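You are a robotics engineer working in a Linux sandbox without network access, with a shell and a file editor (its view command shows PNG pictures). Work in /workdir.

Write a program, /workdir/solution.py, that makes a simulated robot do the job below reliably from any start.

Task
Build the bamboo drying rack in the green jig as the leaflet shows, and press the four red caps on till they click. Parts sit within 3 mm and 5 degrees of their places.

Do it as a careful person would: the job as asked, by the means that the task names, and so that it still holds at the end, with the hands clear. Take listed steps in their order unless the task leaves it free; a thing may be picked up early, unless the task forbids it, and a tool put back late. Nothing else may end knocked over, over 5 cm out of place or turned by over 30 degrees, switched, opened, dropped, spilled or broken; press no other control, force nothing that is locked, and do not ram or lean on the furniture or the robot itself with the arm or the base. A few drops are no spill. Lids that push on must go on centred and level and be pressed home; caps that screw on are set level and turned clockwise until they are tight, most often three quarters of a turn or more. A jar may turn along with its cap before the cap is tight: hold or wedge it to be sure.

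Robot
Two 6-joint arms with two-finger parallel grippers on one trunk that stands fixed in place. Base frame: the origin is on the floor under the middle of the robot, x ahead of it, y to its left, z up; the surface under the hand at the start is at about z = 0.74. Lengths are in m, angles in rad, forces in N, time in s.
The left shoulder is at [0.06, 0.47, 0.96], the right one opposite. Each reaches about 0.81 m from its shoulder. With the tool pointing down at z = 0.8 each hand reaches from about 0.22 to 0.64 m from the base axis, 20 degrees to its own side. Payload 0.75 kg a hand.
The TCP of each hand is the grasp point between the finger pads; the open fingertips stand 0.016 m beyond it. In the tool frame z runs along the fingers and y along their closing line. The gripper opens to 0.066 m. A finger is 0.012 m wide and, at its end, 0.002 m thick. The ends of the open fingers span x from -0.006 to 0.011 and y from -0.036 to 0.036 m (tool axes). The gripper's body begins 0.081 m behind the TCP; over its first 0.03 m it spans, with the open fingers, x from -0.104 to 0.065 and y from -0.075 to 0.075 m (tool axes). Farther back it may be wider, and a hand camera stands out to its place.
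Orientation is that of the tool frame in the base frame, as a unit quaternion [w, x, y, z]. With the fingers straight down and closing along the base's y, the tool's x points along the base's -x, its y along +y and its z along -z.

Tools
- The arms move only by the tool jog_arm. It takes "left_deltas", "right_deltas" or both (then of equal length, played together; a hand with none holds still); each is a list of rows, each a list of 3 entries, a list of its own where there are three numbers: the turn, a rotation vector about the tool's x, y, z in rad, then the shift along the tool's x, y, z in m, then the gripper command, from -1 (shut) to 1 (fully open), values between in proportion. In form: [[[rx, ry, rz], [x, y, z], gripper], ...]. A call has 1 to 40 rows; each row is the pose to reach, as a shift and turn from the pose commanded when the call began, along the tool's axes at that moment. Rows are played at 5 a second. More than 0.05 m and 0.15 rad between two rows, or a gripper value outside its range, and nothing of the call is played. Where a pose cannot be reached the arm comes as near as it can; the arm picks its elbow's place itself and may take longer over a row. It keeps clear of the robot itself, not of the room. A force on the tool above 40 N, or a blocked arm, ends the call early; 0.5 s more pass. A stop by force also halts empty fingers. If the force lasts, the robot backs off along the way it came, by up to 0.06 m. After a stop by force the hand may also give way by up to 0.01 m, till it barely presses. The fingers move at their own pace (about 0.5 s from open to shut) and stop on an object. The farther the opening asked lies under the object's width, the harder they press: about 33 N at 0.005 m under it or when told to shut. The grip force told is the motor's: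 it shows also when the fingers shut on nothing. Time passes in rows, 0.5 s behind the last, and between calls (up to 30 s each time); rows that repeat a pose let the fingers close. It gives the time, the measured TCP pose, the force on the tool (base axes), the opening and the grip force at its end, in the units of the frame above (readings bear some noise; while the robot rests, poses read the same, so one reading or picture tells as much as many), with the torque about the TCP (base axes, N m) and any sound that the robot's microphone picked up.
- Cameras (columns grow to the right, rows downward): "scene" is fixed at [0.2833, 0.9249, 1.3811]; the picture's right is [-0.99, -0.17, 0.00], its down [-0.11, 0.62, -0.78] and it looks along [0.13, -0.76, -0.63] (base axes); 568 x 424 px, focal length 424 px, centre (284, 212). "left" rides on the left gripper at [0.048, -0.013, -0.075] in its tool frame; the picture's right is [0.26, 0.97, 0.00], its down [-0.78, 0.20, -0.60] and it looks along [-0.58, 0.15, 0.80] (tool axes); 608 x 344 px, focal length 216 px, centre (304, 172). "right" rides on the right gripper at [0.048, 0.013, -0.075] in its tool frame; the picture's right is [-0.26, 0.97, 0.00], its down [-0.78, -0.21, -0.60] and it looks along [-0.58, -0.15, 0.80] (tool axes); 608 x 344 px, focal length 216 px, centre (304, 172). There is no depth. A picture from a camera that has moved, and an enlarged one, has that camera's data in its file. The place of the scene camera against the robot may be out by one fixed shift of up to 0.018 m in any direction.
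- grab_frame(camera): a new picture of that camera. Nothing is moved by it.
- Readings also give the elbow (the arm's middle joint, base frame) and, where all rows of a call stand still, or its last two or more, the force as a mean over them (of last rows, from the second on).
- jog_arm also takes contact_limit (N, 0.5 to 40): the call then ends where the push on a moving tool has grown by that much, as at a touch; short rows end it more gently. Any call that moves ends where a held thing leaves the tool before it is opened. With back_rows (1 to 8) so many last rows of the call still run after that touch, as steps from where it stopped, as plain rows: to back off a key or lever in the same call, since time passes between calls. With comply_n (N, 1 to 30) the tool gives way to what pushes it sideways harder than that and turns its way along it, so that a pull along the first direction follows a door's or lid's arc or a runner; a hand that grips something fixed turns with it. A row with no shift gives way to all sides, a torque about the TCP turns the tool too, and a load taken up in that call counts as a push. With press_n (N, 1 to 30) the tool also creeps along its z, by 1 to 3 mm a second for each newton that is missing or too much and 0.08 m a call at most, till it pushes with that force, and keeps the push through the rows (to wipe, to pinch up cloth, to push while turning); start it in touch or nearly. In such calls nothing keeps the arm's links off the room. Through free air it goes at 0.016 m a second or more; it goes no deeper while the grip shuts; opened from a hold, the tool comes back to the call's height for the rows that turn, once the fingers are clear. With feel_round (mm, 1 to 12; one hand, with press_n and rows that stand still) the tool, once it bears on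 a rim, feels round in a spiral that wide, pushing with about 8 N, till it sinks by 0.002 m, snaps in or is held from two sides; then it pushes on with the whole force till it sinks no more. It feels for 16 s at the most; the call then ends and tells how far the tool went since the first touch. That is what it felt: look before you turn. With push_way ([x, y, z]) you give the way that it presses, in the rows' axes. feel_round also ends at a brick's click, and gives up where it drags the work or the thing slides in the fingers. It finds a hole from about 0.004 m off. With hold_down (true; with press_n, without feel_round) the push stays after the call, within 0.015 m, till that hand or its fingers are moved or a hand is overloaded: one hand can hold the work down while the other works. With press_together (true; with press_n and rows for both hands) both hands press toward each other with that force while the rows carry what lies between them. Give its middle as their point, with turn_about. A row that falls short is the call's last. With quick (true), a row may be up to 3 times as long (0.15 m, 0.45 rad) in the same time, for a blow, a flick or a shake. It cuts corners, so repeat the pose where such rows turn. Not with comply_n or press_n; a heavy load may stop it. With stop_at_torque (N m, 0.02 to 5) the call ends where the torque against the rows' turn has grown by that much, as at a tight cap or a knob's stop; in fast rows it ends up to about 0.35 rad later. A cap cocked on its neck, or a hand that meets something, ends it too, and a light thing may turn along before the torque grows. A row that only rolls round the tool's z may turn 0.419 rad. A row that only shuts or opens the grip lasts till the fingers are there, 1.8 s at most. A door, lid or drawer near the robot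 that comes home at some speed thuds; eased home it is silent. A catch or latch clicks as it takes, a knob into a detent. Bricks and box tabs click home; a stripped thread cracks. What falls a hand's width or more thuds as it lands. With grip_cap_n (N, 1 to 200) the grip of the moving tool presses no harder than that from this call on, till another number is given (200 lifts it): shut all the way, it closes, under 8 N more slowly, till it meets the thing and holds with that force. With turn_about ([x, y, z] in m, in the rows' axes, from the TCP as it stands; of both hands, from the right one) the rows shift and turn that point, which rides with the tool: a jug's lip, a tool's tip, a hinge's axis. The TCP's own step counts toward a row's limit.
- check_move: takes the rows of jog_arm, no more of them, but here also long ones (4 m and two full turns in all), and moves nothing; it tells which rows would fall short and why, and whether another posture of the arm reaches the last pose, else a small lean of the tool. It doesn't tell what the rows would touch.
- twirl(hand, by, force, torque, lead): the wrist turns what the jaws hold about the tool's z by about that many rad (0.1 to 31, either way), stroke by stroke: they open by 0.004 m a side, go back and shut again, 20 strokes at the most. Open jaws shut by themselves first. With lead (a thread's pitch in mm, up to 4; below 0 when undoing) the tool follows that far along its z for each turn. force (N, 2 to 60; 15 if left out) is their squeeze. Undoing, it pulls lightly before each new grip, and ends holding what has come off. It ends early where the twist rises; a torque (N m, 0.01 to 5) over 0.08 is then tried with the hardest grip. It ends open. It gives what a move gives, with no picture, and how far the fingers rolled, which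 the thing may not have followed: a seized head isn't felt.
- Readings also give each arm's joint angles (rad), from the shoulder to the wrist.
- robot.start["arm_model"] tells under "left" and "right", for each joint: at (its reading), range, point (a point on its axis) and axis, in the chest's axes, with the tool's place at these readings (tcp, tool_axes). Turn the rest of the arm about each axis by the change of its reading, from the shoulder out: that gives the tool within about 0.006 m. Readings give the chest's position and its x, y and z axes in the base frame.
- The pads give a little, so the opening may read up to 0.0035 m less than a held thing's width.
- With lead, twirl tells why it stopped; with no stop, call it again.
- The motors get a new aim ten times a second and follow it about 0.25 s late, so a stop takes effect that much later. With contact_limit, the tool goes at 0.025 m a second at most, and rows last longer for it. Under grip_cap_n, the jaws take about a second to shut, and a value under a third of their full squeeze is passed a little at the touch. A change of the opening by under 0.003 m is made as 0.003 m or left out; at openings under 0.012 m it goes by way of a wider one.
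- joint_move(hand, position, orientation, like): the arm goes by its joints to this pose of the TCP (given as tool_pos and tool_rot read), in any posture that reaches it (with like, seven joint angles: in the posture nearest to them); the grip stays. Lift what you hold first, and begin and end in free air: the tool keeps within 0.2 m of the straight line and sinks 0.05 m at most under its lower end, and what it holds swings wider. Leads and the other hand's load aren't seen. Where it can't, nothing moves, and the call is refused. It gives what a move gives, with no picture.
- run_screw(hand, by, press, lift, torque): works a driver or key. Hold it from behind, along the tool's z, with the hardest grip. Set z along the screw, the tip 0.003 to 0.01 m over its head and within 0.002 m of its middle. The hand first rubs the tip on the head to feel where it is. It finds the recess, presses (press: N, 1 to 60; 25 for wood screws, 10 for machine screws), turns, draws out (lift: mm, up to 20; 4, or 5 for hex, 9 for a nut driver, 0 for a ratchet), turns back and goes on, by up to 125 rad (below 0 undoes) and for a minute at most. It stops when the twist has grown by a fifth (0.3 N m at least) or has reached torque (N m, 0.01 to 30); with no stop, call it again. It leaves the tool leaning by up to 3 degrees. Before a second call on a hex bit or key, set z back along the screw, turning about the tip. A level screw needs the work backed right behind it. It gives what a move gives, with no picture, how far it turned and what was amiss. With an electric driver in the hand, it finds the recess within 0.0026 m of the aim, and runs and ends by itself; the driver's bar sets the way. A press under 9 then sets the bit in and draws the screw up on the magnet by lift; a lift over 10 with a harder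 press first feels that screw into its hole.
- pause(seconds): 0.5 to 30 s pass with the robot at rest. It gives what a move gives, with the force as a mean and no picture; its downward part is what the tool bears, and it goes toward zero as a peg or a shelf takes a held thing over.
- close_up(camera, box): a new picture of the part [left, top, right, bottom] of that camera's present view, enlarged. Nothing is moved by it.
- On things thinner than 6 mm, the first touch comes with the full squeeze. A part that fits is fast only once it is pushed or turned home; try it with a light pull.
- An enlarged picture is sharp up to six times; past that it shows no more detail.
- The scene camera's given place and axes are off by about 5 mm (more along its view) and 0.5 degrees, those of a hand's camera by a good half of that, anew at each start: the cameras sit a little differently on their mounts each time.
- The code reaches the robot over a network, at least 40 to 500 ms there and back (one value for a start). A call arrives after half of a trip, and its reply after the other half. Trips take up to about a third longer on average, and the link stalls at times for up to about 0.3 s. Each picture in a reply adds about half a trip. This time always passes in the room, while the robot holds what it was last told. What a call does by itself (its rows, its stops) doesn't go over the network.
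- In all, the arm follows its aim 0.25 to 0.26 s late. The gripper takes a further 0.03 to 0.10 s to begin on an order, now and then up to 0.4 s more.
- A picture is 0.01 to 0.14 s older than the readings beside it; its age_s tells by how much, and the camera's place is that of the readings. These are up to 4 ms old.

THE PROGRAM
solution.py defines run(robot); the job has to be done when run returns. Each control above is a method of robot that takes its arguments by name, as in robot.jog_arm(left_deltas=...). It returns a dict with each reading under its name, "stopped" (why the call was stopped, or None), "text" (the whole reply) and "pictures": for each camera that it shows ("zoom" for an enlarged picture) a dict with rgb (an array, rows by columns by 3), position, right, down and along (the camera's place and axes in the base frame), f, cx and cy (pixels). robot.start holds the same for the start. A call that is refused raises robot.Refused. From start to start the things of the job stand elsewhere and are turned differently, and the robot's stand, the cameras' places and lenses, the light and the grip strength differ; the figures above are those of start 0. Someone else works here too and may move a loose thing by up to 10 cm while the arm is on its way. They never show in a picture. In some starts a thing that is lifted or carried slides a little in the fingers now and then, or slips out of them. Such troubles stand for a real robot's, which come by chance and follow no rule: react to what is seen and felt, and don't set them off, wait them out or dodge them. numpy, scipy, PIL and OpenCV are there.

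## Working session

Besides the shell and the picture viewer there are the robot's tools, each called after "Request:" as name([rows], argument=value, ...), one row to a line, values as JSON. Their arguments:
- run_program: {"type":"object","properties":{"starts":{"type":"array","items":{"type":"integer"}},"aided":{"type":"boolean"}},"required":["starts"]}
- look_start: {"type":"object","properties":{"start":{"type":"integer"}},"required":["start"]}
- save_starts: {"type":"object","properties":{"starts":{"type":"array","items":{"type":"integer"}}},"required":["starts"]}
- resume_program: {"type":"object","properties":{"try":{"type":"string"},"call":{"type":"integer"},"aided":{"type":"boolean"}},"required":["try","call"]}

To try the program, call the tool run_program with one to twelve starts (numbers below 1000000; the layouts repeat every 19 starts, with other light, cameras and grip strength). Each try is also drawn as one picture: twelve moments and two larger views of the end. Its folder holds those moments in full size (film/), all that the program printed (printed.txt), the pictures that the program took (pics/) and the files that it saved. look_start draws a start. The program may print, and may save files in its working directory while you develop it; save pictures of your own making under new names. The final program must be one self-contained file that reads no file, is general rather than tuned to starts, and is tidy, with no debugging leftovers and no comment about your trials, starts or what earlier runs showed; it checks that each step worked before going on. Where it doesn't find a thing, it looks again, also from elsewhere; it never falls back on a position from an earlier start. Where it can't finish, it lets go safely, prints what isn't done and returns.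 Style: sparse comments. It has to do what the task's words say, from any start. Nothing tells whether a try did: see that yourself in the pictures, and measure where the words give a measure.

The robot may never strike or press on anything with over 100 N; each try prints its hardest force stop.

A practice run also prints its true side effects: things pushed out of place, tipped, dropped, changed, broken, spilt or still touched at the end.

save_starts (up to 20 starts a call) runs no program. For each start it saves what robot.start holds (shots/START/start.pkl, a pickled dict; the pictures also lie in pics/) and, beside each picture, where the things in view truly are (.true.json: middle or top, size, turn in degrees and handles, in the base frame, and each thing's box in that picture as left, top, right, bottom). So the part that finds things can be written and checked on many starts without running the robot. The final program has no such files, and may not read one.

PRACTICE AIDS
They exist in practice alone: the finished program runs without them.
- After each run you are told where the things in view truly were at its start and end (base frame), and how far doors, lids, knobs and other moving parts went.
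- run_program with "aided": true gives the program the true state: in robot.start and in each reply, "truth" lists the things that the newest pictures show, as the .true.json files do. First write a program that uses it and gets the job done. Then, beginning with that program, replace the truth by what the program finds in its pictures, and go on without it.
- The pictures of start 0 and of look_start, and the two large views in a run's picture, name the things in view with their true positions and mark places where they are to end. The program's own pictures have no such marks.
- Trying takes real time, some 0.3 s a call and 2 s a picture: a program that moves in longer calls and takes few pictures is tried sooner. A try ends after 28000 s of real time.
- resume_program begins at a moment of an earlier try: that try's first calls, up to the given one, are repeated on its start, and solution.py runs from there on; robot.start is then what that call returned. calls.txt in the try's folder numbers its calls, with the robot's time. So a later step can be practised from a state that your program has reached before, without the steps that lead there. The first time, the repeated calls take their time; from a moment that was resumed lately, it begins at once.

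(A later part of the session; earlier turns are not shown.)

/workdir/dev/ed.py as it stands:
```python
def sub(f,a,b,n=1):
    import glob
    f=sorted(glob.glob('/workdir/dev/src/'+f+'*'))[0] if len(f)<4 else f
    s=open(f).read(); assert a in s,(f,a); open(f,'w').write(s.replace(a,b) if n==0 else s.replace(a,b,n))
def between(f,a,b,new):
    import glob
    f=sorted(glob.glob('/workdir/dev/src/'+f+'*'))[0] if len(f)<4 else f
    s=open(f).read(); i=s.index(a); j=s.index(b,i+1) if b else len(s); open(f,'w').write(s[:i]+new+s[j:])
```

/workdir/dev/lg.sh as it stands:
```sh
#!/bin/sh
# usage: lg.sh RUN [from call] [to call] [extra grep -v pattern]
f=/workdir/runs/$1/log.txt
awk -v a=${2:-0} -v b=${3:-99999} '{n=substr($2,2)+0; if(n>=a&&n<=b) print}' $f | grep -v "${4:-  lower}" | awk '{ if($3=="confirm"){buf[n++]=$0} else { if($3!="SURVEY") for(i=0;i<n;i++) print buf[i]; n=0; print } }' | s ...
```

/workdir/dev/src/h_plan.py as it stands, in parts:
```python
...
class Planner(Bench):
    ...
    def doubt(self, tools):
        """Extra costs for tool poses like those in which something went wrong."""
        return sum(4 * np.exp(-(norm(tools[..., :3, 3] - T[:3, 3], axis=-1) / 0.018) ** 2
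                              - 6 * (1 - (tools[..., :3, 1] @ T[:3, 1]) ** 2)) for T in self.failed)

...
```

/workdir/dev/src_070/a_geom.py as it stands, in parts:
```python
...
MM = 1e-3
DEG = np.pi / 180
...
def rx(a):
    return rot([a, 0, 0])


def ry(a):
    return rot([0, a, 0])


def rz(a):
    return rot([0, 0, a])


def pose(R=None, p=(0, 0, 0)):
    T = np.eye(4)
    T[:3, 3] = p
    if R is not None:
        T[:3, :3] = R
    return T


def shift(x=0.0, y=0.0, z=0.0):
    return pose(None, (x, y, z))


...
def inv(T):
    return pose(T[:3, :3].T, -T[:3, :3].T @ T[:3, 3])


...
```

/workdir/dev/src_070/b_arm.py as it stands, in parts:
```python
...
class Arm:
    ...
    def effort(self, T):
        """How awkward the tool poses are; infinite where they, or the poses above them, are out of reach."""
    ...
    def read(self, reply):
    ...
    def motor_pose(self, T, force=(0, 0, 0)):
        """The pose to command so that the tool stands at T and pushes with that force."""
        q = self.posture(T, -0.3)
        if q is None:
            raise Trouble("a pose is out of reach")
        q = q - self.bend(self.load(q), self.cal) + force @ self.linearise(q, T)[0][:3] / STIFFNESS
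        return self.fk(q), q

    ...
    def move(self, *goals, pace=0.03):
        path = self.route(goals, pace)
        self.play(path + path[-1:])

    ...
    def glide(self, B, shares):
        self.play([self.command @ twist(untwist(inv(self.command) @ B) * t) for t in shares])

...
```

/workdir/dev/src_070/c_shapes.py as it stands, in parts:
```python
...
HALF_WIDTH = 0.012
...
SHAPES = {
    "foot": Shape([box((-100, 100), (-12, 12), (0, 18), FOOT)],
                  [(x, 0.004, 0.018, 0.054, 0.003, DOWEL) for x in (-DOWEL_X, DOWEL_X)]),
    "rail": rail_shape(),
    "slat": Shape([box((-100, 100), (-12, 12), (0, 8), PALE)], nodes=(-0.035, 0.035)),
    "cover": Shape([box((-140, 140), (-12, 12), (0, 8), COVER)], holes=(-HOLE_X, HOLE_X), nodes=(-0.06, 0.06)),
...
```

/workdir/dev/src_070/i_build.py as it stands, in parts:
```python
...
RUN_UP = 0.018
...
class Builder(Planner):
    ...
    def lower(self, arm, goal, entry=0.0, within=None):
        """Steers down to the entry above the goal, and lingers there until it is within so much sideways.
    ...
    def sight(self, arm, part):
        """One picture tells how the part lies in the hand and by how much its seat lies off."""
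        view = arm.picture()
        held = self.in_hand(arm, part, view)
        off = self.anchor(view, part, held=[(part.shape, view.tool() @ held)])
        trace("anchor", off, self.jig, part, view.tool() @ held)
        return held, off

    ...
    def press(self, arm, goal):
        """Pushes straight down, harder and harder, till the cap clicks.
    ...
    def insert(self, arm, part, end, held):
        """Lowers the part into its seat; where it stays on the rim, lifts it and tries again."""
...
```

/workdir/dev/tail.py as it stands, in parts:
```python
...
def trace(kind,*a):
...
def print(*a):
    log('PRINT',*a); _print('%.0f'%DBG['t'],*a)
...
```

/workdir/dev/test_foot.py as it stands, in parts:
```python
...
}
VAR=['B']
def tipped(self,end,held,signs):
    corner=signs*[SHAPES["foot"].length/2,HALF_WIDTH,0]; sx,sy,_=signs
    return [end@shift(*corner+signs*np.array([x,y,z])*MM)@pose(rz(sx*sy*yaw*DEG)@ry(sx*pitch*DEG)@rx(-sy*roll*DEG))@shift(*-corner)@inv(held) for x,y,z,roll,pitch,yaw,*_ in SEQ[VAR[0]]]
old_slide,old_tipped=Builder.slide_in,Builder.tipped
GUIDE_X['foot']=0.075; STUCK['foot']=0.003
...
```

Request:
run_program(starts=[5052,5050,2010,2004,2017,3005,5053,5037,5035,2014])

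```text
start 5052: the program ran to its end; ended at 1178 s after 823 calls; force stops 0; side effects: none; picture: runs/071_start5052/film.png
truly, at the start (base frame, m): dowelled foot middle [0.618, 0.421, 0.767], turned -4.0 degrees; notched rail middle [0.439, 0.5, 0.748], turned -2.0 degrees; green cover strip middle [0.436, 0.643, 0.756], turned 1.0 degrees; dowelled foot middle [0.626, 0.146, 0.767], turned 1.0 degrees; notched rail middle [0.461, 0.576, 0.748], turned -6.0 degrees; green cover strip middle [0.468, 0.703, 0.756], turned 0.0 degrees; bamboo slat middle [0.405, 0.116, 0.756], turned 8.0 degrees; bamboo slat middle [0.414, 0.053, 0.756], turned -6.0 degrees; bamboo slat middle [0.463, -0.003, 0.756], turned 2.0 degrees; bamboo slat middle [0.397, -0.062, 0.756], turned -4.0 degrees; bamboo slat middle [0.384, -0.12, 0.756], turned -1.0 degrees; dowel cap middle [0.535, -0.161, 0.749], turned 58.0 degrees; dowel cap middle [0.596, -0.185, 0.749], turned 82.0 degrees; dowel cap middle [0.596, -0.032, 0.749], turned -26.0 degrees; dowel cap middle [0.554, 0.166, 0.749], turned 157.0 degrees; red cracker pack middle [0.36, -0.225, 0.75], turned -2.0 degrees
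truly, at the end (base frame, m): dowelled foot middle [0.409, 0.437, 0.779], turned 90.0 degrees; notched rail middle [0.439, 0.5, 0.748], turned -2.0 degrees; green cover strip middle [0.436, 0.643, 0.756], turned 1.0 degrees; dowelled foot middle [0.626, 0.146, 0.767], turned 1.0 degrees; notched rail middle [0.461, 0.576, 0.748], turned -6.0 degrees; green cover strip middle [0.468, 0.703, 0.756], turned 0.0 degrees; bamboo slat middle [0.405, 0.116, 0.756], turned 8.0 degrees; bamboo slat middle [0.414, 0.053, 0.756], turned -6.0 degrees; bamboo slat middle [0.463, -0.003, 0.756], turned 2.0 degrees; bamboo slat middle [0.397, -0.062, 0.756], turned -4.0 degrees; bamboo slat middle [0.384, -0.12, 0.756], turned -1.0 degrees; dowel cap middle [0.535, -0.161, 0.749], turned 58.0 degrees; dowel cap middle [0.596, -0.185, 0.749], turned 82.0 degrees; dowel cap middle [0.596, -0.032, 0.749], turned -26.0 degrees; red cracker pack middle [0.36, -0.225, 0.75], turned -2.0 degrees; rack leaflet middle [0.773, 0.211, 0.873], turned -92.0 degrees
truly, parts that move: noodle cracker box right front ear turns from 90 (shut) to 0 (open) degrees: -0 at the start, -0 to -0 on the way, -0 at the end; noodle cracker box right side turns from 90 (shut) to 0 (open) degrees: 0 at the start, 0 to 0 on the way, 0 at the end
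B+ B+ C+ C+ D+ D+ B+ B+ C+ C+ D+ D+ B+ B+ C+ C+ D+ D+
1178 Not in place: foot, rail, rail, slat, slat, slat, slat, slat, cover, cover, cap, cap, cap, cap.
cpu 165

start 5050: the program ran to its end; ended at 1330 s after 853 calls; force stops 0; side effects: none; picture: runs/071_start5050/film.png
truly, at the start (base frame, m): dowelled foot middle [0.603, 0.366, 0.767], turned 162.0 degrees; notched rail middle [0.441, 0.52, 0.748], turned 6.0 degrees; green cover strip middle [0.436, 0.641, 0.756], turned -3.0 degrees; dowelled foot middle [0.607, 0.035, 0.767], turned -5.0 degrees; notched rail middle [0.458, 0.588, 0.748], turned 1.0 degrees; green cover strip middle [0.44, 0.727, 0.75], turned 0.0 degrees; bamboo slat middle [0.398, 0.113, 0.756], turned -5.0 degrees; bamboo slat middle [0.415, 0.051, 0.756], turned 0.0 degrees; bamboo slat middle [0.413, 0.003, 0.756], turned 2.0 degrees; bamboo slat middle [0.408, -0.065, 0.756], turned 2.0 degrees; bamboo slat middle [0.379, -0.125, 0.756], turned -6.0 degrees; dowel cap middle [0.557, 0.132, 0.749], turned 35.0 degrees; dowel cap middle [0.513, -0.167, 0.749], turned 14.0 degrees; dowel cap middle [0.707, 0.145, 0.749], turned 84.0 degrees; dowel cap middle [0.546, 0.054, 0.749], turned -53.0 degrees; red cracker pack middle [0.36, -0.225, 0.75], turned -2.0 degrees
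truly, at the end (base frame, m): dowelled foot middle [0.411, 0.437, 0.779], turned 90.0 degrees; notched rail middle [0.441, 0.52, 0.748], turned 6.0 degrees; green cover strip middle [0.436, 0.641, 0.756], turned -3.0 degrees; dowelled foot middle [0.607, 0.035, 0.767], turned -5.0 degrees; notched rail middle [0.458, 0.588, 0.748], turned 1.0 degrees; green cover strip middle [0.44, 0.727, 0.75], turned 0.0 degrees; bamboo slat middle [0.398, 0.113, 0.756], turned -5.0 degrees; bamboo slat middle [0.415, 0.051, 0.756], turned 0.0 degrees; bamboo slat middle [0.413, 0.003, 0.756], turned 2.0 degrees; bamboo slat middle [0.408, -0.065, 0.756], turned 2.0 degrees; bamboo slat middle [0.379, -0.125, 0.756], turned -6.0 degrees; dowel cap middle [0.557, 0.132, 0.749], turned 35.0 degrees; dowel cap middle [0.513, -0.167, 0.749], turned 14.0 degrees; dowel cap middle [0.707, 0.145, 0.749], turned 84.0 degrees; dowel cap middle [0.546, 0.054, 0.749], turned -53.0 degrees; red cracker pack middle [0.36, -0.225, 0.75], turned -2.0 degrees
truly, parts that move: noodle cracker box right front ear turns from 90 (shut) to 0 (open) degrees: -0 at the start, -0 to -0 on the way, -0 at the end
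B+ B+ C+ C+ D- D- B+ B+ C+ C+ D+ D+ B+ B+ C+ C+ D+ D+
1329 Not in place: foot, rail, rail, slat, slat, slat, slat, slat, cover, cover, cap, cap, cap, cap.
cpu 187

start 2010: the program ran to its end; ended at 1202 s after 870 calls; force stops 0; side effects: none; picture: runs/071_start2010/film.png
truly, at the start (base frame, m): dowelled foot middle [0.603, 0.366, 0.767], turned 162.0 degrees; notched rail middle [0.441, 0.52, 0.748], turned 6.0 degrees; green cover strip middle [0.436, 0.641, 0.756], turned -3.0 degrees; dowelled foot middle [0.607, 0.035, 0.767], turned -5.0 degrees; notched rail middle [0.458, 0.588, 0.748], turned 1.0 degrees; green cover strip middle [0.44, 0.727, 0.75], turned 0.0 degrees; bamboo slat middle [0.398, 0.113, 0.756], turned -5.0 degrees; bamboo slat middle [0.415, 0.051, 0.756], turned 0.0 degrees; bamboo slat middle [0.413, 0.003, 0.756], turned 2.0 degrees; bamboo slat middle [0.408, -0.065, 0.756], turned 2.0 degrees; bamboo slat middle [0.379, -0.125, 0.756], turned -6.0 degrees; dowel cap middle [0.557, 0.132, 0.749], turned 35.0 degrees; dowel cap middle [0.513, -0.167, 0.749], turned 14.0 degrees; dowel cap middle [0.707, 0.145, 0.749], turned 84.0 degrees; dowel cap middle [0.546, 0.054, 0.749], turned -53.0 degrees; rack leaflet middle [0.772, 0.408, 0.873], turned -89.0 degrees
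truly, at the end (base frame, m): dowelled foot middle [0.409, 0.436, 0.782], turned 90.0 degrees; notched rail middle [0.441, 0.52, 0.748], turned 6.0 degrees; green cover strip middle [0.436, 0.641, 0.756], turned -3.0 degrees; dowelled foot middle [0.607, 0.035, 0.767], turned -5.0 degrees; notched rail middle [0.458, 0.588, 0.748], turned 1.0 degrees; green cover strip middle [0.44, 0.727, 0.75], turned 0.0 degrees; bamboo slat middle [0.398, 0.113, 0.756], turned -5.0 degrees; bamboo slat middle [0.415, 0.051, 0.756], turned 0.0 degrees; bamboo slat middle [0.413, 0.003, 0.756], turned 2.0 degrees; bamboo slat middle [0.408, -0.065, 0.756], turned 2.0 degrees; bamboo slat middle [0.379, -0.125, 0.756], turned -6.0 degrees; dowel cap middle [0.557, 0.132, 0.749], turned 35.0 degrees; dowel cap middle [0.513, -0.167, 0.749], turned 14.0 degrees; dowel cap middle [0.707, 0.145, 0.749], turned 84.0 degrees; dowel cap middle [0.546, 0.054, 0.749], turned -53.0 degrees; rack leaflet middle [0.772, 0.408, 0.873], turned -89.0 degrees
truly, parts that move: noodle cracker box right front ear turns from 90 (shut) to 0 (open) degrees: -0 at the start, -0 to -0 on the way, -0 at the end
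B+ B+ C+ C+ D+ D+ B+ B- C+ C+ D+ D+ B+ B+ C+ C+ D- D-
1202 Not in place: foot, foot, rail, rail, slat, slat, slat, slat, slat, cover, cover, cap, cap, cap, cap.
cpu 168

start 2004: the program ran to its end; ended at 1291 s after 892 calls; force stops 0; side effects: none; picture: runs/071_start2004/film.png
truly, at the start (base frame, m): dowelled foot middle [0.618, 0.14, 0.767], turned 21.0 degrees; notched rail middle [0.494, 0.33, 0.748], turned -1.0 degrees; green cover strip middle [0.435, 0.437, 0.756], turned 0.0 degrees; dowelled foot middle [0.618, -0.098, 0.767], turned 18.0 degrees; notched rail middle [0.453, 0.39, 0.748], turned 3.0 degrees; green cover strip middle [0.436, 0.485, 0.756], turned 4.0 degrees; bamboo slat middle [0.385, -0.09, 0.756], turned -1.0 degrees; bamboo slat middle [0.408, -0.146, 0.756], turned 1.0 degrees; bamboo slat middle [0.408, -0.201, 0.756], turned 1.0 degrees; bamboo slat middle [0.403, -0.254, 0.756], turned 4.0 degrees; bamboo slat middle [0.463, -0.307, 0.756], turned 4.0 degrees; dowel cap middle [0.666, -0.322, 0.749], turned -45.0 degrees; dowel cap middle [0.543, 0.113, 0.749], turned 81.0 degrees; dowel cap middle [0.544, -0.225, 0.749], turned 40.0 degrees; dowel cap middle [0.626, -0.261, 0.749], turned 19.0 degrees; red cracker pack middle [0.36, -0.425, 0.75], turned -2.0 degrees
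truly, at the end (base frame, m): dowelled foot middle [0.41, 0.237, 0.779], turned 90.0 degrees; notched rail middle [0.494, 0.33, 0.748], turned -1.0 degrees; green cover strip middle [0.435, 0.437, 0.756], turned 0.0 degrees; dowelled foot middle [0.618, -0.098, 0.767], turned 18.0 degrees; notched rail middle [0.453, 0.39, 0.748], turned 3.0 degrees; green cover strip middle [0.436, 0.485, 0.756], turned 4.0 degrees; bamboo slat middle [0.385, -0.09, 0.756], turned -1.0 degrees; bamboo slat middle [0.408, -0.146, 0.756], turned 1.0 degrees; bamboo slat middle [0.408, -0.201, 0.756], turned 1.0 degrees; bamboo slat middle [0.403, -0.254, 0.756], turned 4.0 degrees; bamboo slat middle [0.463, -0.307, 0.756], turned 4.0 degrees; dowel cap middle [0.666, -0.322, 0.749], turned -45.0 degrees; dowel cap middle [0.543, 0.113, 0.749], turned 81.0 degrees; dowel cap middle [0.544, -0.225, 0.749], turned 40.0 degrees; dowel cap middle [0.626, -0.261, 0.749], turned 19.0 degrees; red cracker pack middle [0.36, -0.425, 0.75], turned -2.0 degrees
B+ B+ C+ C+ D+ D+ B+ B+ C+ C+ D+ D+ B+ B+ C+ C+ D+ D+
1291 Not in place: foot, rail, rail, slat, slat, slat, slat, slat, cover, cover, cap, cap, cap, cap.
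cpu 169

start 2017: the program ran to its end; ended at 1390 s after 868 calls; force stops 0; side effects: none; picture: runs/071_start2017/film.png
truly, at the start (base frame, m): dowelled foot middle [0.596, 0.17, 0.767], turned -180.0 degrees; notched rail middle [0.473, 0.316, 0.748], turned -7.0 degrees; green cover strip middle [0.436, 0.432, 0.756], turned 4.0 degrees; dowelled foot middle [0.61, -0.05, 0.767], turned 34.0 degrees; notched rail middle [0.405, 0.378, 0.748], turned 1.0 degrees; green cover strip middle [0.404, 0.532, 0.744], turned 0.0 degrees; bamboo slat middle [0.397, -0.096, 0.756], turned 2.0 degrees; bamboo slat middle [0.405, -0.146, 0.756], turned 0.0 degrees; bamboo slat middle [0.429, -0.201, 0.756], turned -5.0 degrees; bamboo slat middle [0.392, -0.266, 0.756], turned -1.0 degrees; bamboo slat middle [0.405, -0.308, 0.756], turned 0.0 degrees; dowel cap middle [0.533, -0.328, 0.749], turned -180.0 degrees; dowel cap middle [0.327, -0.366, 0.749], turned -70.0 degrees; dowel cap middle [0.571, -0.195, 0.749], turned 135.0 degrees; dowel cap middle [0.427, -0.351, 0.749], turned 99.0 degrees; red cracker pack middle [0.36, -0.425, 0.75], turned -2.0 degrees
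truly, at the end (base frame, m): dowelled foot middle [0.409, 0.238, 0.779], turned -90.0 degrees; notched rail middle [0.473, 0.316, 0.748], turned -7.0 degrees; green cover strip middle [0.436, 0.432, 0.756], turned 4.0 degrees; dowelled foot middle [0.61, -0.05, 0.767], turned 34.0 degrees; notched rail middle [0.405, 0.378, 0.748], turned 1.0 degrees; green cover strip middle [0.404, 0.532, 0.744], turned 0.0 degrees; bamboo slat middle [0.397, -0.096, 0.756], turned 2.0 degrees; bamboo slat middle [0.405, -0.146, 0.756], turned 0.0 degrees; bamboo slat middle [0.429, -0.201, 0.756], turned -5.0 degrees; bamboo slat middle [0.392, -0.266, 0.756], turned -1.0 degrees; bamboo slat middle [0.405, -0.308, 0.756], turned 0.0 degrees; dowel cap middle [0.533, -0.328, 0.749], turned -180.0 degrees; dowel cap middle [0.327, -0.366, 0.749], turned -70.0 degrees; dowel cap middle [0.571, -0.195, 0.749], turned 135.0 degrees; dowel cap middle [0.427, -0.351, 0.749], turned 99.0 degrees; red cracker pack middle [0.36, -0.425, 0.75], turned -2.0 degrees
B+ B+ C+ C+ D+ D+ B+ B+ C+ C+ D- D+ B+ B+ C+ C+ D- D+
1390 Not in place: foot, rail, rail, slat, slat, slat, slat, slat, cover, cover, cap, cap, cap, cap.
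cpu 171

start 3005: the program ran to its end; ended at 1418 s after 848 calls; force stops 0; side effects: none; picture: runs/071_start3005/film.png
truly, at the start (base frame, m): dowelled foot middle [0.596, 0.17, 0.767], turned 180.0 degrees; notched rail middle [0.474, 0.316, 0.748], turned -7.0 degrees; green cover strip middle [0.436, 0.432, 0.756], turned 4.0 degrees; dowelled foot middle [0.61, -0.051, 0.767], turned 34.0 degrees; notched rail middle [0.405, 0.377, 0.748], turned 1.0 degrees; green cover strip middle [0.404, 0.532, 0.744], turned 0.0 degrees; bamboo slat middle [0.397, -0.097, 0.756], turned 2.0 degrees; bamboo slat middle [0.405, -0.146, 0.756], turned 0.0 degrees; bamboo slat middle [0.429, -0.201, 0.756], turned -5.0 degrees; bamboo slat middle [0.392, -0.266, 0.756], turned -1.0 degrees; bamboo slat middle [0.405, -0.308, 0.756], turned 0.0 degrees; dowel cap middle [0.533, -0.328, 0.749], turned -180.0 degrees; dowel cap middle [0.327, -0.367, 0.749], turned -70.0 degrees; dowel cap middle [0.571, -0.195, 0.749], turned 135.0 degrees; dowel cap middle [0.427, -0.351, 0.749], turned 98.0 degrees; red cracker pack middle [0.36, -0.425, 0.75], turned -2.0 degrees
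truly, at the end (base frame, m): dowelled foot middle [0.409, 0.238, 0.779], turned -90.0 degrees; notched rail middle [0.474, 0.316, 0.748], turned -7.0 degrees; green cover strip middle [0.436, 0.432, 0.756], turned 4.0 degrees; dowelled foot middle [0.61, -0.051, 0.767], turned 34.0 degrees; notched rail middle [0.405, 0.377, 0.748], turned 1.0 degrees; green cover strip middle [0.404, 0.532, 0.744], turned 0.0 degrees; bamboo slat middle [0.397, -0.097, 0.756], turned 2.0 degrees; bamboo slat middle [0.405, -0.146, 0.756], turned 0.0 degrees; bamboo slat middle [0.429, -0.201, 0.756], turned -5.0 degrees; bamboo slat middle [0.392, -0.266, 0.756], turned -1.0 degrees; bamboo slat middle [0.405, -0.308, 0.756], turned 0.0 degrees; dowel cap middle [0.533, -0.328, 0.749], turned -180.0 degrees; dowel cap middle [0.327, -0.367, 0.749], turned -70.0 degrees; dowel cap middle [0.571, -0.195, 0.749], turned 135.0 degrees; dowel cap middle [0.427, -0.351, 0.749], turned 98.0 degrees; red cracker pack middle [0.36, -0.425, 0.75], turned -2.0 degrees
B+ B+ C+ C+ D- D+ B+ B+ C+ C+ D- D+ B+ B+ C+ C+ D+ D+
1418 Not in place: foot, rail, rail, slat, slat, slat, slat, slat, cover, cover, cap, cap, cap, cap.
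cpu 182

start 5053: the program ran to its end; ended at 1552 s after 910 calls; force stops 0; side effects: none; picture: runs/071_start5053/film.png
truly, at the start (base frame, m): dowelled foot middle [0.679, 0.225, 0.767], turned -9.0 degrees; notched rail middle [0.455, 0.362, 0.748], turned -5.0 degrees; green cover strip middle [0.482, 0.47, 0.756], turned -4.0 degrees; dowelled foot middle [0.609, -0.055, 0.767], turned -4.0 degrees; notched rail middle [0.48, 0.417, 0.748], turned -1.0 degrees; green cover strip middle [0.511, 0.584, 0.744], turned -6.0 degrees; bamboo slat middle [0.439, -0.039, 0.756], turned -6.0 degrees; bamboo slat middle [0.441, -0.092, 0.756], turned 2.0 degrees; bamboo slat middle [0.449, -0.149, 0.756], turned 2.0 degrees; bamboo slat middle [0.479, -0.202, 0.756], turned 0.0 degrees; bamboo slat middle [0.47, -0.267, 0.756], turned 1.0 degrees; dowel cap middle [0.653, 0.089, 0.749], turned 77.0 degrees; dowel cap middle [0.63, -0.321, 0.749], turned -66.0 degrees; dowel cap middle [0.639, -0.372, 0.749], turned -104.0 degrees; dowel cap middle [0.716, -0.189, 0.749], turned -35.0 degrees; red cracker pack middle [0.41, -0.375, 0.75], turned -2.0 degrees
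truly, at the end (base frame, m): dowelled foot middle [0.459, 0.288, 0.779], turned 90.0 degrees; notched rail middle [0.455, 0.362, 0.748], turned -5.0 degrees; green cover strip middle [0.482, 0.47, 0.756], turned -4.0 degrees; dowelled foot middle [0.609, -0.055, 0.767], turned -4.0 degrees; notched rail middle [0.48, 0.417, 0.748], turned -1.0 degrees; green cover strip middle [0.511, 0.584, 0.744], turned -6.0 degrees; bamboo slat middle [0.439, -0.039, 0.756], turned -6.0 degrees; bamboo slat middle [0.441, -0.092, 0.756], turned 2.0 degrees; bamboo slat middle [0.449, -0.149, 0.756], turned 2.0 degrees; bamboo slat middle [0.479, -0.202, 0.756], turned 0.0 degrees; bamboo slat middle [0.47, -0.267, 0.756], turned 1.0 degrees; dowel cap middle [0.653, 0.089, 0.749], turned 77.0 degrees; dowel cap middle [0.63, -0.321, 0.749], turned -66.0 degrees; dowel cap middle [0.639, -0.372, 0.749], turned -104.0 degrees; dowel cap middle [0.716, -0.189, 0.749], turned -35.0 degrees; red cracker pack middle [0.41, -0.375, 0.75], turned -2.0 degrees
B- B+ C+ C+ D+ D+ B+ B+ C+ C+ D+ D+ B+ B+ C+ C+ D- D+
1552 Not in place: foot, rail, rail, slat, slat, slat, slat, slat, cover, cover, cap, cap, cap, cap.
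cpu 156

start 5037: the program ran to its end; ended at 1368 s after 869 calls; force stops 0; side effects: none; picture: runs/071_start5037/film.png
truly, at the start (base frame, m): dowelled foot middle [0.599, 0.233, 0.767], turned 171.0 degrees; notched rail middle [0.468, 0.417, 0.748], turned -5.0 degrees; green cover strip middle [0.435, 0.537, 0.756], turned 0.0 degrees; dowelled foot middle [0.682, -0.181, 0.767], turned 3.0 degrees; notched rail middle [0.409, 0.479, 0.748], turned -4.0 degrees; green cover strip middle [0.436, 0.579, 0.756], turned -1.0 degrees; bamboo slat middle [0.422, 0.023, 0.756], turned -4.0 degrees; bamboo slat middle [0.416, -0.039, 0.756], turned 1.0 degrees; bamboo slat middle [0.385, -0.092, 0.756], turned 2.0 degrees; bamboo slat middle [0.424, -0.154, 0.756], turned 6.0 degrees; bamboo slat middle [0.424, -0.212, 0.756], turned -4.0 degrees; dowel cap middle [0.62, 0.076, 0.749], turned -52.0 degrees; dowel cap middle [0.452, -0.287, 0.749], turned 157.0 degrees; dowel cap middle [0.559, -0.191, 0.749], turned -11.0 degrees; dowel cap middle [0.574, 0.101, 0.749], turned 41.0 degrees; red cracker pack middle [0.36, -0.325, 0.75], turned -2.0 degrees
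truly, at the end (base frame, m): dowelled foot middle [0.411, 0.408, 0.761], turned -93.0 degrees; notched rail middle [0.469, 0.417, 0.748], turned -5.0 degrees; green cover strip middle [0.435, 0.537, 0.756], turned 0.0 degrees; dowelled foot middle [0.41, 0.336, 0.779], turned 90.0 degrees; notched rail middle [0.409, 0.479, 0.748], turned -4.0 degrees; green cover strip middle [0.436, 0.579, 0.756], turned -1.0 degrees; bamboo slat middle [0.422, 0.023, 0.756], turned -4.0 degrees; bamboo slat middle [0.416, -0.039, 0.756], turned 1.0 degrees; bamboo slat middle [0.385, -0.092, 0.756], turned 2.0 degrees; bamboo slat middle [0.424, -0.154, 0.756], turned 6.0 degrees; bamboo slat middle [0.424, -0.212, 0.756], turned -4.0 degrees; dowel cap middle [0.62, 0.076, 0.749], turned -52.0 degrees; dowel cap middle [0.452, -0.287, 0.749], turned 157.0 degrees; dowel cap middle [0.559, -0.191, 0.749], turned -11.0 degrees; dowel cap middle [0.574, 0.101, 0.749], turned 41.0 degrees; red cracker pack middle [0.36, -0.325, 0.75], turned -2.0 degrees
truly, parts that move: noodle cracker box left front ear turns from 90 (shut) to 0 (open) degrees: -0 at the start, -0 to -0 on the way, -0 at the end; noodle cracker box inner wall turns from 90 (shut) to 0 (open) degrees: -0 at the start, -0 to -0 on the way, -0 at the end
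B+ B+ C+ C+ D+ D+ B+ B? C? C? D+ D+ B+ B+ C+ C+ D? D+
1368 Not in place: foot, rail, rail, slat, slat, slat, slat, slat, cover, cover, cap, cap, cap, cap.
cpu 219

start 5035: the program ran to its end; ended at 1260 s after 839 calls; force stops 0; side effects: none; picture: runs/071_start5035/film.png
truly, at the start (base frame, m): dowelled foot middle [0.515, 0.218, 0.767], turned 1.0 degrees; notched rail middle [0.383, 0.369, 0.748], turned -5.0 degrees; green cover strip middle [0.389, 0.441, 0.744], turned 4.0 degrees; dowelled foot middle [0.513, -0.012, 0.767], turned 2.0 degrees; notched rail middle [0.581, 0.332, 0.748], turned -97.0 degrees; green cover strip middle [0.388, 0.553, 0.756], turned -5.0 degrees; bamboo slat middle [0.373, -0.027, 0.756], turned 3.0 degrees; bamboo slat middle [0.378, -0.089, 0.756], turned -2.0 degrees; bamboo slat middle [0.359, -0.16, 0.756], turned 3.0 degrees; bamboo slat middle [0.367, -0.209, 0.756], turned 1.0 degrees; bamboo slat middle [0.355, -0.275, 0.756], turned -5.0 degrees; dowel cap middle [0.587, 0.136, 0.749], turned 10.0 degrees; dowel cap middle [0.504, -0.227, 0.749], turned -56.0 degrees; dowel cap middle [0.589, -0.096, 0.749], turned -69.0 degrees; dowel cap middle [0.606, -0.239, 0.749], turned -107.0 degrees; red cracker pack middle [0.31, -0.375, 0.75], turned -2.0 degrees
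truly, at the end (base frame, m): dowelled foot middle [0.361, 0.287, 0.779], turned 90.0 degrees; notched rail middle [0.383, 0.369, 0.748], turned -5.0 degrees; green cover strip middle [0.389, 0.441, 0.744], turned 4.0 degrees; dowelled foot middle [0.513, -0.012, 0.767], turned 2.0 degrees; notched rail middle [0.581, 0.332, 0.748], turned -97.0 degrees; green cover strip middle [0.388, 0.553, 0.756], turned -5.0 degrees; bamboo slat middle [0.373, -0.027, 0.756], turned 3.0 degrees; bamboo slat middle [0.378, -0.089, 0.756], turned -2.0 degrees; bamboo slat middle [0.359, -0.16, 0.756], turned 3.0 degrees; bamboo slat middle [0.367, -0.209, 0.756], turned 1.0 degrees; bamboo slat middle [0.355, -0.275, 0.756], turned -5.0 degrees; dowel cap middle [0.587, 0.136, 0.749], turned 10.0 degrees; dowel cap middle [0.504, -0.227, 0.749], turned -56.0 degrees; dowel cap middle [0.606, -0.239, 0.749], turned -107.0 degrees; red cracker pack middle [0.31, -0.375, 0.75], turned -2.0 degrees; green cracker pack middle [0.465, -0.42, 0.75], turned -87.0 degrees
B+ B+ C+ C+ D+ D+ B+ B+ C+ C+ D+ D+ B+ B+ C+ C+ D+ D+
1260 Not in place: foot, rail, rail, slat, slat, slat, slat, slat, cover, cover, cap, cap, cap, cap.
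cpu 186

start 2014: the program ran to its end; ended at 1506 s after 882 calls; force stops 0; side effects: none; picture: runs/071_start2014/film.png
truly, at the start (base frame, m): dowelled foot middle [0.515, 0.218, 0.767], turned 1.0 degrees; notched rail middle [0.383, 0.369, 0.748], turned -5.0 degrees; green cover strip middle [0.389, 0.441, 0.744], turned 4.0 degrees; dowelled foot middle [0.513, -0.012, 0.767], turned 2.0 degrees; notched rail middle [0.58, 0.332, 0.748], turned -97.0 degrees; green cover strip middle [0.388, 0.553, 0.756], turned -5.0 degrees; bamboo slat middle [0.373, -0.026, 0.756], turned 3.0 degrees; bamboo slat middle [0.378, -0.089, 0.756], turned -2.0 degrees; bamboo slat middle [0.359, -0.16, 0.756], turned 3.0 degrees; bamboo slat middle [0.367, -0.209, 0.756], turned 1.0 degrees; bamboo slat middle [0.355, -0.275, 0.756], turned -5.0 degrees; dowel cap middle [0.587, 0.136, 0.749], turned 10.0 degrees; dowel cap middle [0.504, -0.226, 0.749], turned -56.0 degrees; dowel cap middle [0.59, -0.095, 0.749], turned -69.0 degrees; dowel cap middle [0.606, -0.239, 0.749], turned -107.0 degrees; red cracker pack middle [0.31, -0.375, 0.75], turned -2.0 degrees
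truly, at the end (base frame, m): dowelled foot middle [0.357, 0.288, 0.782], turned 90.0 degrees; notched rail middle [0.383, 0.369, 0.748], turned -5.0 degrees; green cover strip middle [0.389, 0.441, 0.744], turned 4.0 degrees; dowelled foot middle [0.513, -0.012, 0.767], turned 2.0 degrees; notched rail middle [0.58, 0.332, 0.748], turned -97.0 degrees; green cover strip middle [0.388, 0.553, 0.756], turned -5.0 degrees; bamboo slat middle [0.373, -0.026, 0.756], turned 3.0 degrees; bamboo slat middle [0.378, -0.089, 0.756], turned -2.0 degrees; bamboo slat middle [0.359, -0.16, 0.756], turned 3.0 degrees; bamboo slat middle [0.367, -0.209, 0.756], turned 1.0 degrees; bamboo slat middle [0.355, -0.275, 0.756], turned -5.0 degrees; dowel cap middle [0.587, 0.136, 0.749], turned 10.0 degrees; dowel cap middle [0.504, -0.226, 0.749], turned -56.0 degrees; dowel cap middle [0.59, -0.095, 0.749], turned -69.0 degrees; dowel cap middle [0.606, -0.239, 0.749], turned -107.0 degrees; red cracker pack middle [0.31, -0.375, 0.75], turned -2.0 degrees
B+ B+ C+ C+ D+ D+ B+ B+ C+ C+ D+ D- B+ B+ C+ C+ D+ D-
1506 Not in place: foot, foot, rail, rail, slat, slat, slat, slat, slat, cover, cover, cap, cap, cap, cap.
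cpu 182
```

```bash
cd /workdir && python - <<'E'
exec(open('dev/ed.py').read())
between('i_','# A foot goes in with one corner first','# How a part may lie off','''# A foot goes in with one corner first, and is pushed sideways only when its far end is down. Each stage has
# that corner's x, y and z in mm, the roll, pitch and yaw in degrees, and the push along x, y and z in N.
SLIDE = np.array([[(-2, -2.5, 2), (12, 2.3, 1), (0, 0, 0)],
                  [(1.5, -1.5, 1), (12, 2.3, 1), (5, 0, 0)],
                  [(1.5, -1.5, 0.5), (12, 0, 1), (4, 0, -2)],
                  [(1, 1, 0), (12, 0, 0), (1, 5, -1)],
                  [(0.5, 1.5, 0), (0, 0, 0), (0, 4, -3)],
                  [(0, 0, 0), (0, 0, 0), (0, 0, -4)]])
''')
between('i_','    def tipped(self, end','    def press(self','''    def tipped(self, end, held, signs):
        """The tool's pose at each stage of sliding a foot in by the corner that has these signs."""
        corner, (x, y, _) = signs * [SHAPES["foot"].length / 2, HALF_WIDTH, 0], signs * DEG
        return [end @ pose(rz(x * signs[1] * yaw) @ ry(x * pitch) @ rx(-y * roll), corner + signs * at * MM)
                @ shift(*-corner) @ inv(held) for at, (roll, pitch, yaw), _ in SLIDE]

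    def slide_in(self, arm, part, end, held):
        """Sets one corner of a foot into the pocket, slides it up to the walls and lays it flat."""
        corners = [np.array([1 if inv(held)[0, 3] > 0 else -1, side, 1]) for side in (-1, 1)]
        starts = np.array([self.tipped(end, held, signs)[0] for signs in corners])
        best = np.argmin(arm.effort(starts) + self.doubt(starts))
        self.failed.insert(0, starts[best])
        arm.move(shift(z=0.006 + RUN_UP) @ starts[best], pace=0.015)
        held, off = self.sight(arm, part)
        path = self.tipped(off @ end, held, corners[best])
        self.lower(arm, path[0])
        self.origin = None
        for T, (_, _, push) in zip(path[1:], SLIDE[1:]):
            arm.glide(arm.motor_pose(T, end[:3, :3] @ (corners[best] * push))[0], (0.25, 0.5, 0.75, 1, 1))
            trace("slide", arm, T)
        return inv(off) @ arm.tool @ held

''')
E
cat dev/src/*.py > /tmp/s.py; python - <<'E'
import numpy as np
src=open('/tmp/s.py').read(); g={'trace':lambda *a:None}; exec(src,g)
t=open('/workdir/dev/test_foot.py').read(); exec(t[:t.index('old_slide')].replace("VAR=['B']","VAR=['C']"),g)
end=g['pose'](g['rz'](2.9),(.4,.2,.75)); held=g['inv'](g['grip_at'](.021,.003,0,.2,.004))
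for s in ([1,1,1],[1,-1,1],[-1,1,1],[-1,-1,1]):
    s=np.array(s); print(np.abs(np.array(g['tipped'](None,end,held,s))-np.array(g['Builder'].tipped(None,end,held,s))).max())
E
dev/lg.sh 071_start5037 0 9000 | grep -E "RESULT|TEXT|WAY|SURVEY" | sed -n '14,44p' | cut -c1-170; cat runs/071*/log.txt | grep -B3 "RESULT C" | grep "VERIFY" | sed 's/.*\[//; s/\].*//' | python -c "
import sys,numpy as np
A=np.array([[float(x) for x in l.split()] for l in sys.stdin]); print(len(A),np.abs(A).max(0))"
```

```text
0.0
0.0
0.0
0.0
#332 WAY direct foot [407.5 338.3 753. ] yaw -179.9 roll 0.0 pitch -0.0 left cost 0.2 lean 5 at [-1.9 0. 19.6] open 0.044 -> [408.4 93.9 752.8] yaw -179.9 roll 0.0 pitch 
#372 RESULT B 0 True
#372 WAY direct foot [407.3 94.5 752.9] yaw -179.8 roll 0.0 pitch -0.0 left cost 0.5 lean 5 at [-4. 0. 19.1] open 0.044 -> [407.8 337.9 752.8] yaw -179.9 roll 0.0 pitch 0
#388 TEXT stopped in row 12 (left hand): the held thing left the tool; the commanded pose is now the measured one 
#388 RESULT B 1 trouble the left arm stopped
#416 SURVEY {'foot': 2, 'rail': 2, 'slat': 5, 'cover': 2, 'cap': 4}
#421 RESULT C 0 trouble a foot is not where it was expected
#448 SURVEY {'foot': 2, 'rail': 2, 'slat': 5, 'cover': 2, 'cap': 4}
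#453 RESULT C 1 trouble a foot is not where it was expected
#480 SURVEY {'foot': 1, 'rail': 2, 'slat': 5, 'cover': 2, 'cap': 4}
#485 WAY relay foot [679.5 -180.4 741.2] yaw -86.9 roll 0.3 pitch 0.6 right cost 2.2 lean 35 at [75.3 -1. 41.7] open 0.044 -> [358.2 165.7 752.8] yaw -59.9 roll 0.0 pitch
#519 WAY direct foot [355.6 164.6 751.8] yaw -58.7 roll 0.3 pitch 0.0 left cost 0.3 lean 10 at [0.9 0. 20.1] open 0.044 -> [408.4 93.9 752.8] yaw 0.1 roll 0.0 pitch 0.0
#565 RESULT D 0 True
#565 WAY direct foot [407.8 93. 752.9] yaw 0.4 roll -0.0 pitch 0.0 left cost 0.8 lean 0 at [-18. 0. 19.] open 0.044 -> [407.8 337.9 752.8] yaw 0.1 roll 0.0 pitch 0.0
#608 RESULT D 1 True
#608 WAY direct foot [407.7 338.5 753. ] yaw 0.1 roll -0.0 pitch 0.0 left cost 0.0 lean 0 at [3. 0. 19.] open 0.044 -> [408.4 93.9 752.8] yaw 0.1 roll 0.0 pitch 0.0
#649 RESULT B 0 True
#649 WAY direct foot [407.8 93.9 752.9] yaw 0.1 roll -0.0 pitch 0.0 left cost 0.0 lean 0 at [3. 0. 19.] open 0.044 -> [407.8 337.9 752.8] yaw 0.1 roll 0.0 pitch 0.0
#689 RESULT B 1 True
#689 WAY direct foot [407.4 338.6 752.9] yaw 0.1 roll -0.0 pitch 0.0 left cost 0.7 lean 10 at [21.9 0. 20.1] open 0.044 -> [408.4 93.9 752.8] yaw 0.1 roll 0.0 pitch 0.0
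#730 RESULT C 0 True
#730 WAY direct foot [407.4 94.1 752.9] yaw 0.2 roll -0.0 pitch 0.0 left cost 0.2 lean 0 at [3. 0. 19.] open 0.044 -> [407.8 337.9 752.8] yaw 0.1 roll 0.0 pitch 0.0
#771 RESULT C 1 True
#771 WAY direct foot [408.2 337.4 753. ] yaw 0.2 roll -0.0 pitch 0.0 left cost 0.0 lean 0 at [3. 0. 19.] open 0.044 -> [408.4 93.9 752.8] yaw 0.1 roll 0.0 pitch 0.0
#788 TEXT stopped in row 5 (left hand): the held thing left the tool; the commanded pose is now the measured one 
#788 RESULT D 0 trouble the left arm stopped
#816 SURVEY {'foot': 1, 'rail': 2, 'slat': 5, 'cover': 2, 'cap': 4}
#820 WAY direct foot [405.6 338.3 755.1] yaw 0.3 roll 0.1 pitch -1.5 left cost 0.0 lean 0 at [3. 0. 19.] open 0.044 -> [407.8 337.9 752.8] yaw 0.1 roll 0.0 pitch 0.0
#866 RESULT D 1 True
58 [1.1 1.  0.4]
```

```bash
cd /workdir && dev/lg.sh 071_start5037 388 484 | grep -E "confirm foot|SURVEY|RESULT" | cut -c1-150; grep "confirm foot" runs/071_start5037/log.txt | awk '{n=substr($2,2)+0; if(n>=388&&n<=484) print}' | cut -c1-150; cat dev/show.py | head -30
```

```text
#388 RESULT B 1 trouble the left arm stopped
#416 confirm foot fit 473 [409.9 90.6 752.7] yaw -179.8 roll 2.2 pitch -0.2 share 0.21 shown 1.00 colour 0.00
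#416 confirm foot fit 480 [682.6 -180.4 740. ] yaw -87.0 roll 5.9 pitch 0.3 share 0.91 shown 0.95 colour 0.96
#416 confirm foot fit 488 [409. 399.7 754.5] yaw -2.4 roll 105.3 pitch 0.8 share 0.86 shown 1.00 colour 0.43
#416 confirm foot fit 490 [668. -180.2 739.2] yaw -86.9 roll 0.0 pitch 0.0 share 0.78 shown 0.88 colour 0.59
#416 SURVEY {'foot': 2, 'rail': 2, 'slat': 5, 'cover': 2, 'cap': 4}
#421 confirm foot fit 520 [672.1 -180.6 730.1] yaw -86.6 roll -9.7 pitch -0.2 share 0.83 shown 0.10 colour 0.90
#421 RESULT C 0 trouble a foot is not where it was expected
#448 confirm foot fit 526 [683. -180.1 739.6] yaw -87.0 roll 5.6 pitch 0.4 share 0.93 shown 0.95 colour 0.97
#448 confirm foot fit 532 [669.2 -180.3 740.5] yaw -86.6 roll -10.1 pitch -0.2 share 0.90 shown 0.90 colour 0.93
#448 confirm foot fit 539 [409.3 399.7 754.4] yaw -2.5 roll 105.4 pitch 0.5 share 0.82 shown 1.00 colour 0.52
#448 confirm foot fit 541 [668.4 -180.1 739. ] yaw -86.8 roll 0.0 pitch 0.0 share 0.80 shown 0.90 colour 0.59
#448 SURVEY {'foot': 2, 'rail': 2, 'slat': 5, 'cover': 2, 'cap': 4}
#453 confirm foot fit 571 [672.6 -180.7 729.6] yaw -86.7 roll -9.7 pitch -0.2 share 0.84 shown 0.00 colour 0.00
#453 RESULT C 1 trouble a foot is not where it was expected
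#480 confirm foot fit 577 [683. -179.7 739.5] yaw -87.2 roll 5.6 pitch 0.5 share 0.91 shown 0.95 colour 0.97
#480 confirm foot fit 583 [684.1 -179.6 739.7] yaw -86.9 roll 6.5 pitch 0.2 share 0.91 shown 0.53 colour 0.96
#480 confirm foot fit 588 [408.9 388.5 740.6] yaw -2.6 roll -11.6 pitch 0.4 share 0.72 shown 0.97 colour 0.62
#480 confirm foot fit 592 [668.6 -180.2 738.9] yaw -86.9 roll -0.0 pitch 0.0 share 0.80 shown 0.85 colour 0.63
#480 SURVEY {'foot': 1, 'rail': 2, 'slat': 5, 'cover': 2, 'cap': 4}
 634.5 #416 confirm foot fit 473 [409.9  90.6 752.7] yaw -179.8 roll 2.2 pitch -0.2 share 0.21 shown 1.00 colour 0.00
 634.5 #416 confirm foot fit 480 [ 682.6 -180.4  740. ] yaw -87.0 roll 5.9 pitch 0.3 share 0.91 shown 0.95 colour 0.96
 634.5 #416 confirm foot fit 488 [409.  399.7 754.5] yaw -2.4 roll 105.3 pitch 0.8 share 0.86 shown 1.00 colour 0.43
 634.5 #416 confirm foot fit 490 [ 668.  -180.2  739.2] yaw -86.9 roll 0.0 pitch 0.0 share 0.78 shown 0.88 colour 0.59
 657.0 #421 confirm foot fit 520 [ 672.1 -180.6  730.1] yaw -86.6 roll -9.7 pitch -0.2 share 0.83 shown 0.10 colour 0.90
 701.7 #448 confirm foot fit 526 [ 683.  -180.1  739.6] yaw -87.0 roll 5.6 pitch 0.4 share 0.93 shown 0.95 colour 0.97
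 701.7 #448 confirm foot fit 532 [ 669.2 -180.3  740.5] yaw -86.6 roll -10.1 pitch -0.2 share 0.90 shown 0.90 colour 0.93
 701.7 #448 confirm foot fit 539 [409.3 399.7 754.4] yaw -2.5 roll 105.4 pitch 0.5 share 0.82 shown 1.00 colour 0.52
 701.7 #448 confirm foot fit 541 [ 668.4 -180.1  739. ] yaw -86.8 roll 0.0 pitch 0.0 share 0.80 shown 0.90 colour 0.59
 723.1 #453 confirm foot fit 571 [ 672.6 -180.7  729.6] yaw -86.7 roll -9.7 pitch -0.2 share 0.84 shown 0.00 colour 0.00
 768.2 #480 confirm foot fit 577 [ 683.  -179.7  739.5] yaw -87.2 roll 5.6 pitch 0.5 share 0.91 shown 0.95 colour 0.97
 768.2 #480 confirm foot fit 583 [ 684.1 -179.6  739.7] yaw -86.9 roll 6.5 pitch 0.2 share 0.91 shown 0.53 colour 0.96
 768.2 #480 confirm foot fit 588 [408.9 388.5 740.6] yaw -2.6 roll -11.6 pitch 0.4 share 0.72 shown 0.97 colour 0.62
 768.2 #480 confirm foot fit 592 [ 668.6 -180.2  738.9] yaw -86.9 roll -0.0 pitch 0.0 share 0.80 shown 0.85 colour 0.63
# usage: show.py RUN fit ids... [c = class map]
exec(open('/workdir/dev/lib.py').read())
def load_run(run):
    run='/workdir/runs/'+run
    d=pickle.load(open(run+'/dbg.pkl','rb'))
    files=[f for f in sorted(glob.glob(run+'/pics/*.png'),key=lambda f:int(os.path.basename(f).split('_')[0])) if not os.path.basename(f).startswith('000')]
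    d['file']=dict(zip(sorted(d['views']),files)); d['cache']={}
    return d
def get_view(d,n,T=None):
    v=d['views'][n]; w=View.__new__(View)
    w.rgb=cv2.imread(d['file'][n])[...,::-1].copy(); w.f=v['f']; w.centre=v['centre']; w.T=v['T'] if T is None else T; w.size=np.array(w.rgb.shape[1::-1]); w.n=n
    w.arm=None; w.tint=np.ones(3) if v['tint'] is None else v['tint']; w.free=np.ones(w.rgb.shape[:2],np.uint8)
    if v['hand']:
        w.arm=FakeArm(); w.arm.tint=v['tint']; w.free=unhidden(v['lens'],v['gap'],w.f,w.centre,w.size)
    return w
def shape_of(n): return JIG if n=='jig' else SHAPES[n]
if __name__=='__main__':
    d=load_run(sys.argv[1]); ims=[]; cm='c' in sys.argv
    for a in sys.argv[2:]:
        if a=='c': continue
        if a[0]=='#': ims.append(get_view(d,int(a[1:])).rgb); continue
        f=d['fits'][int(a)]
        for (n,T,_,_),m,e in zip(f['views'],f['matches'],f['errors']):
            im=overlay(get_view(d,n,T),shape_of(f['pieces'][0][0]),shift(*e[:3])@f['T'],(None,m),cm=cm)
            cv2.putText(im,'%s #%d'%(a,n),(4,14),0,.5,(255,255,255)); ims.append(im)
    save(ims,cols=2 if len(ims)<5 else 3,scale=1 if len(ims)<5 else .8)
```

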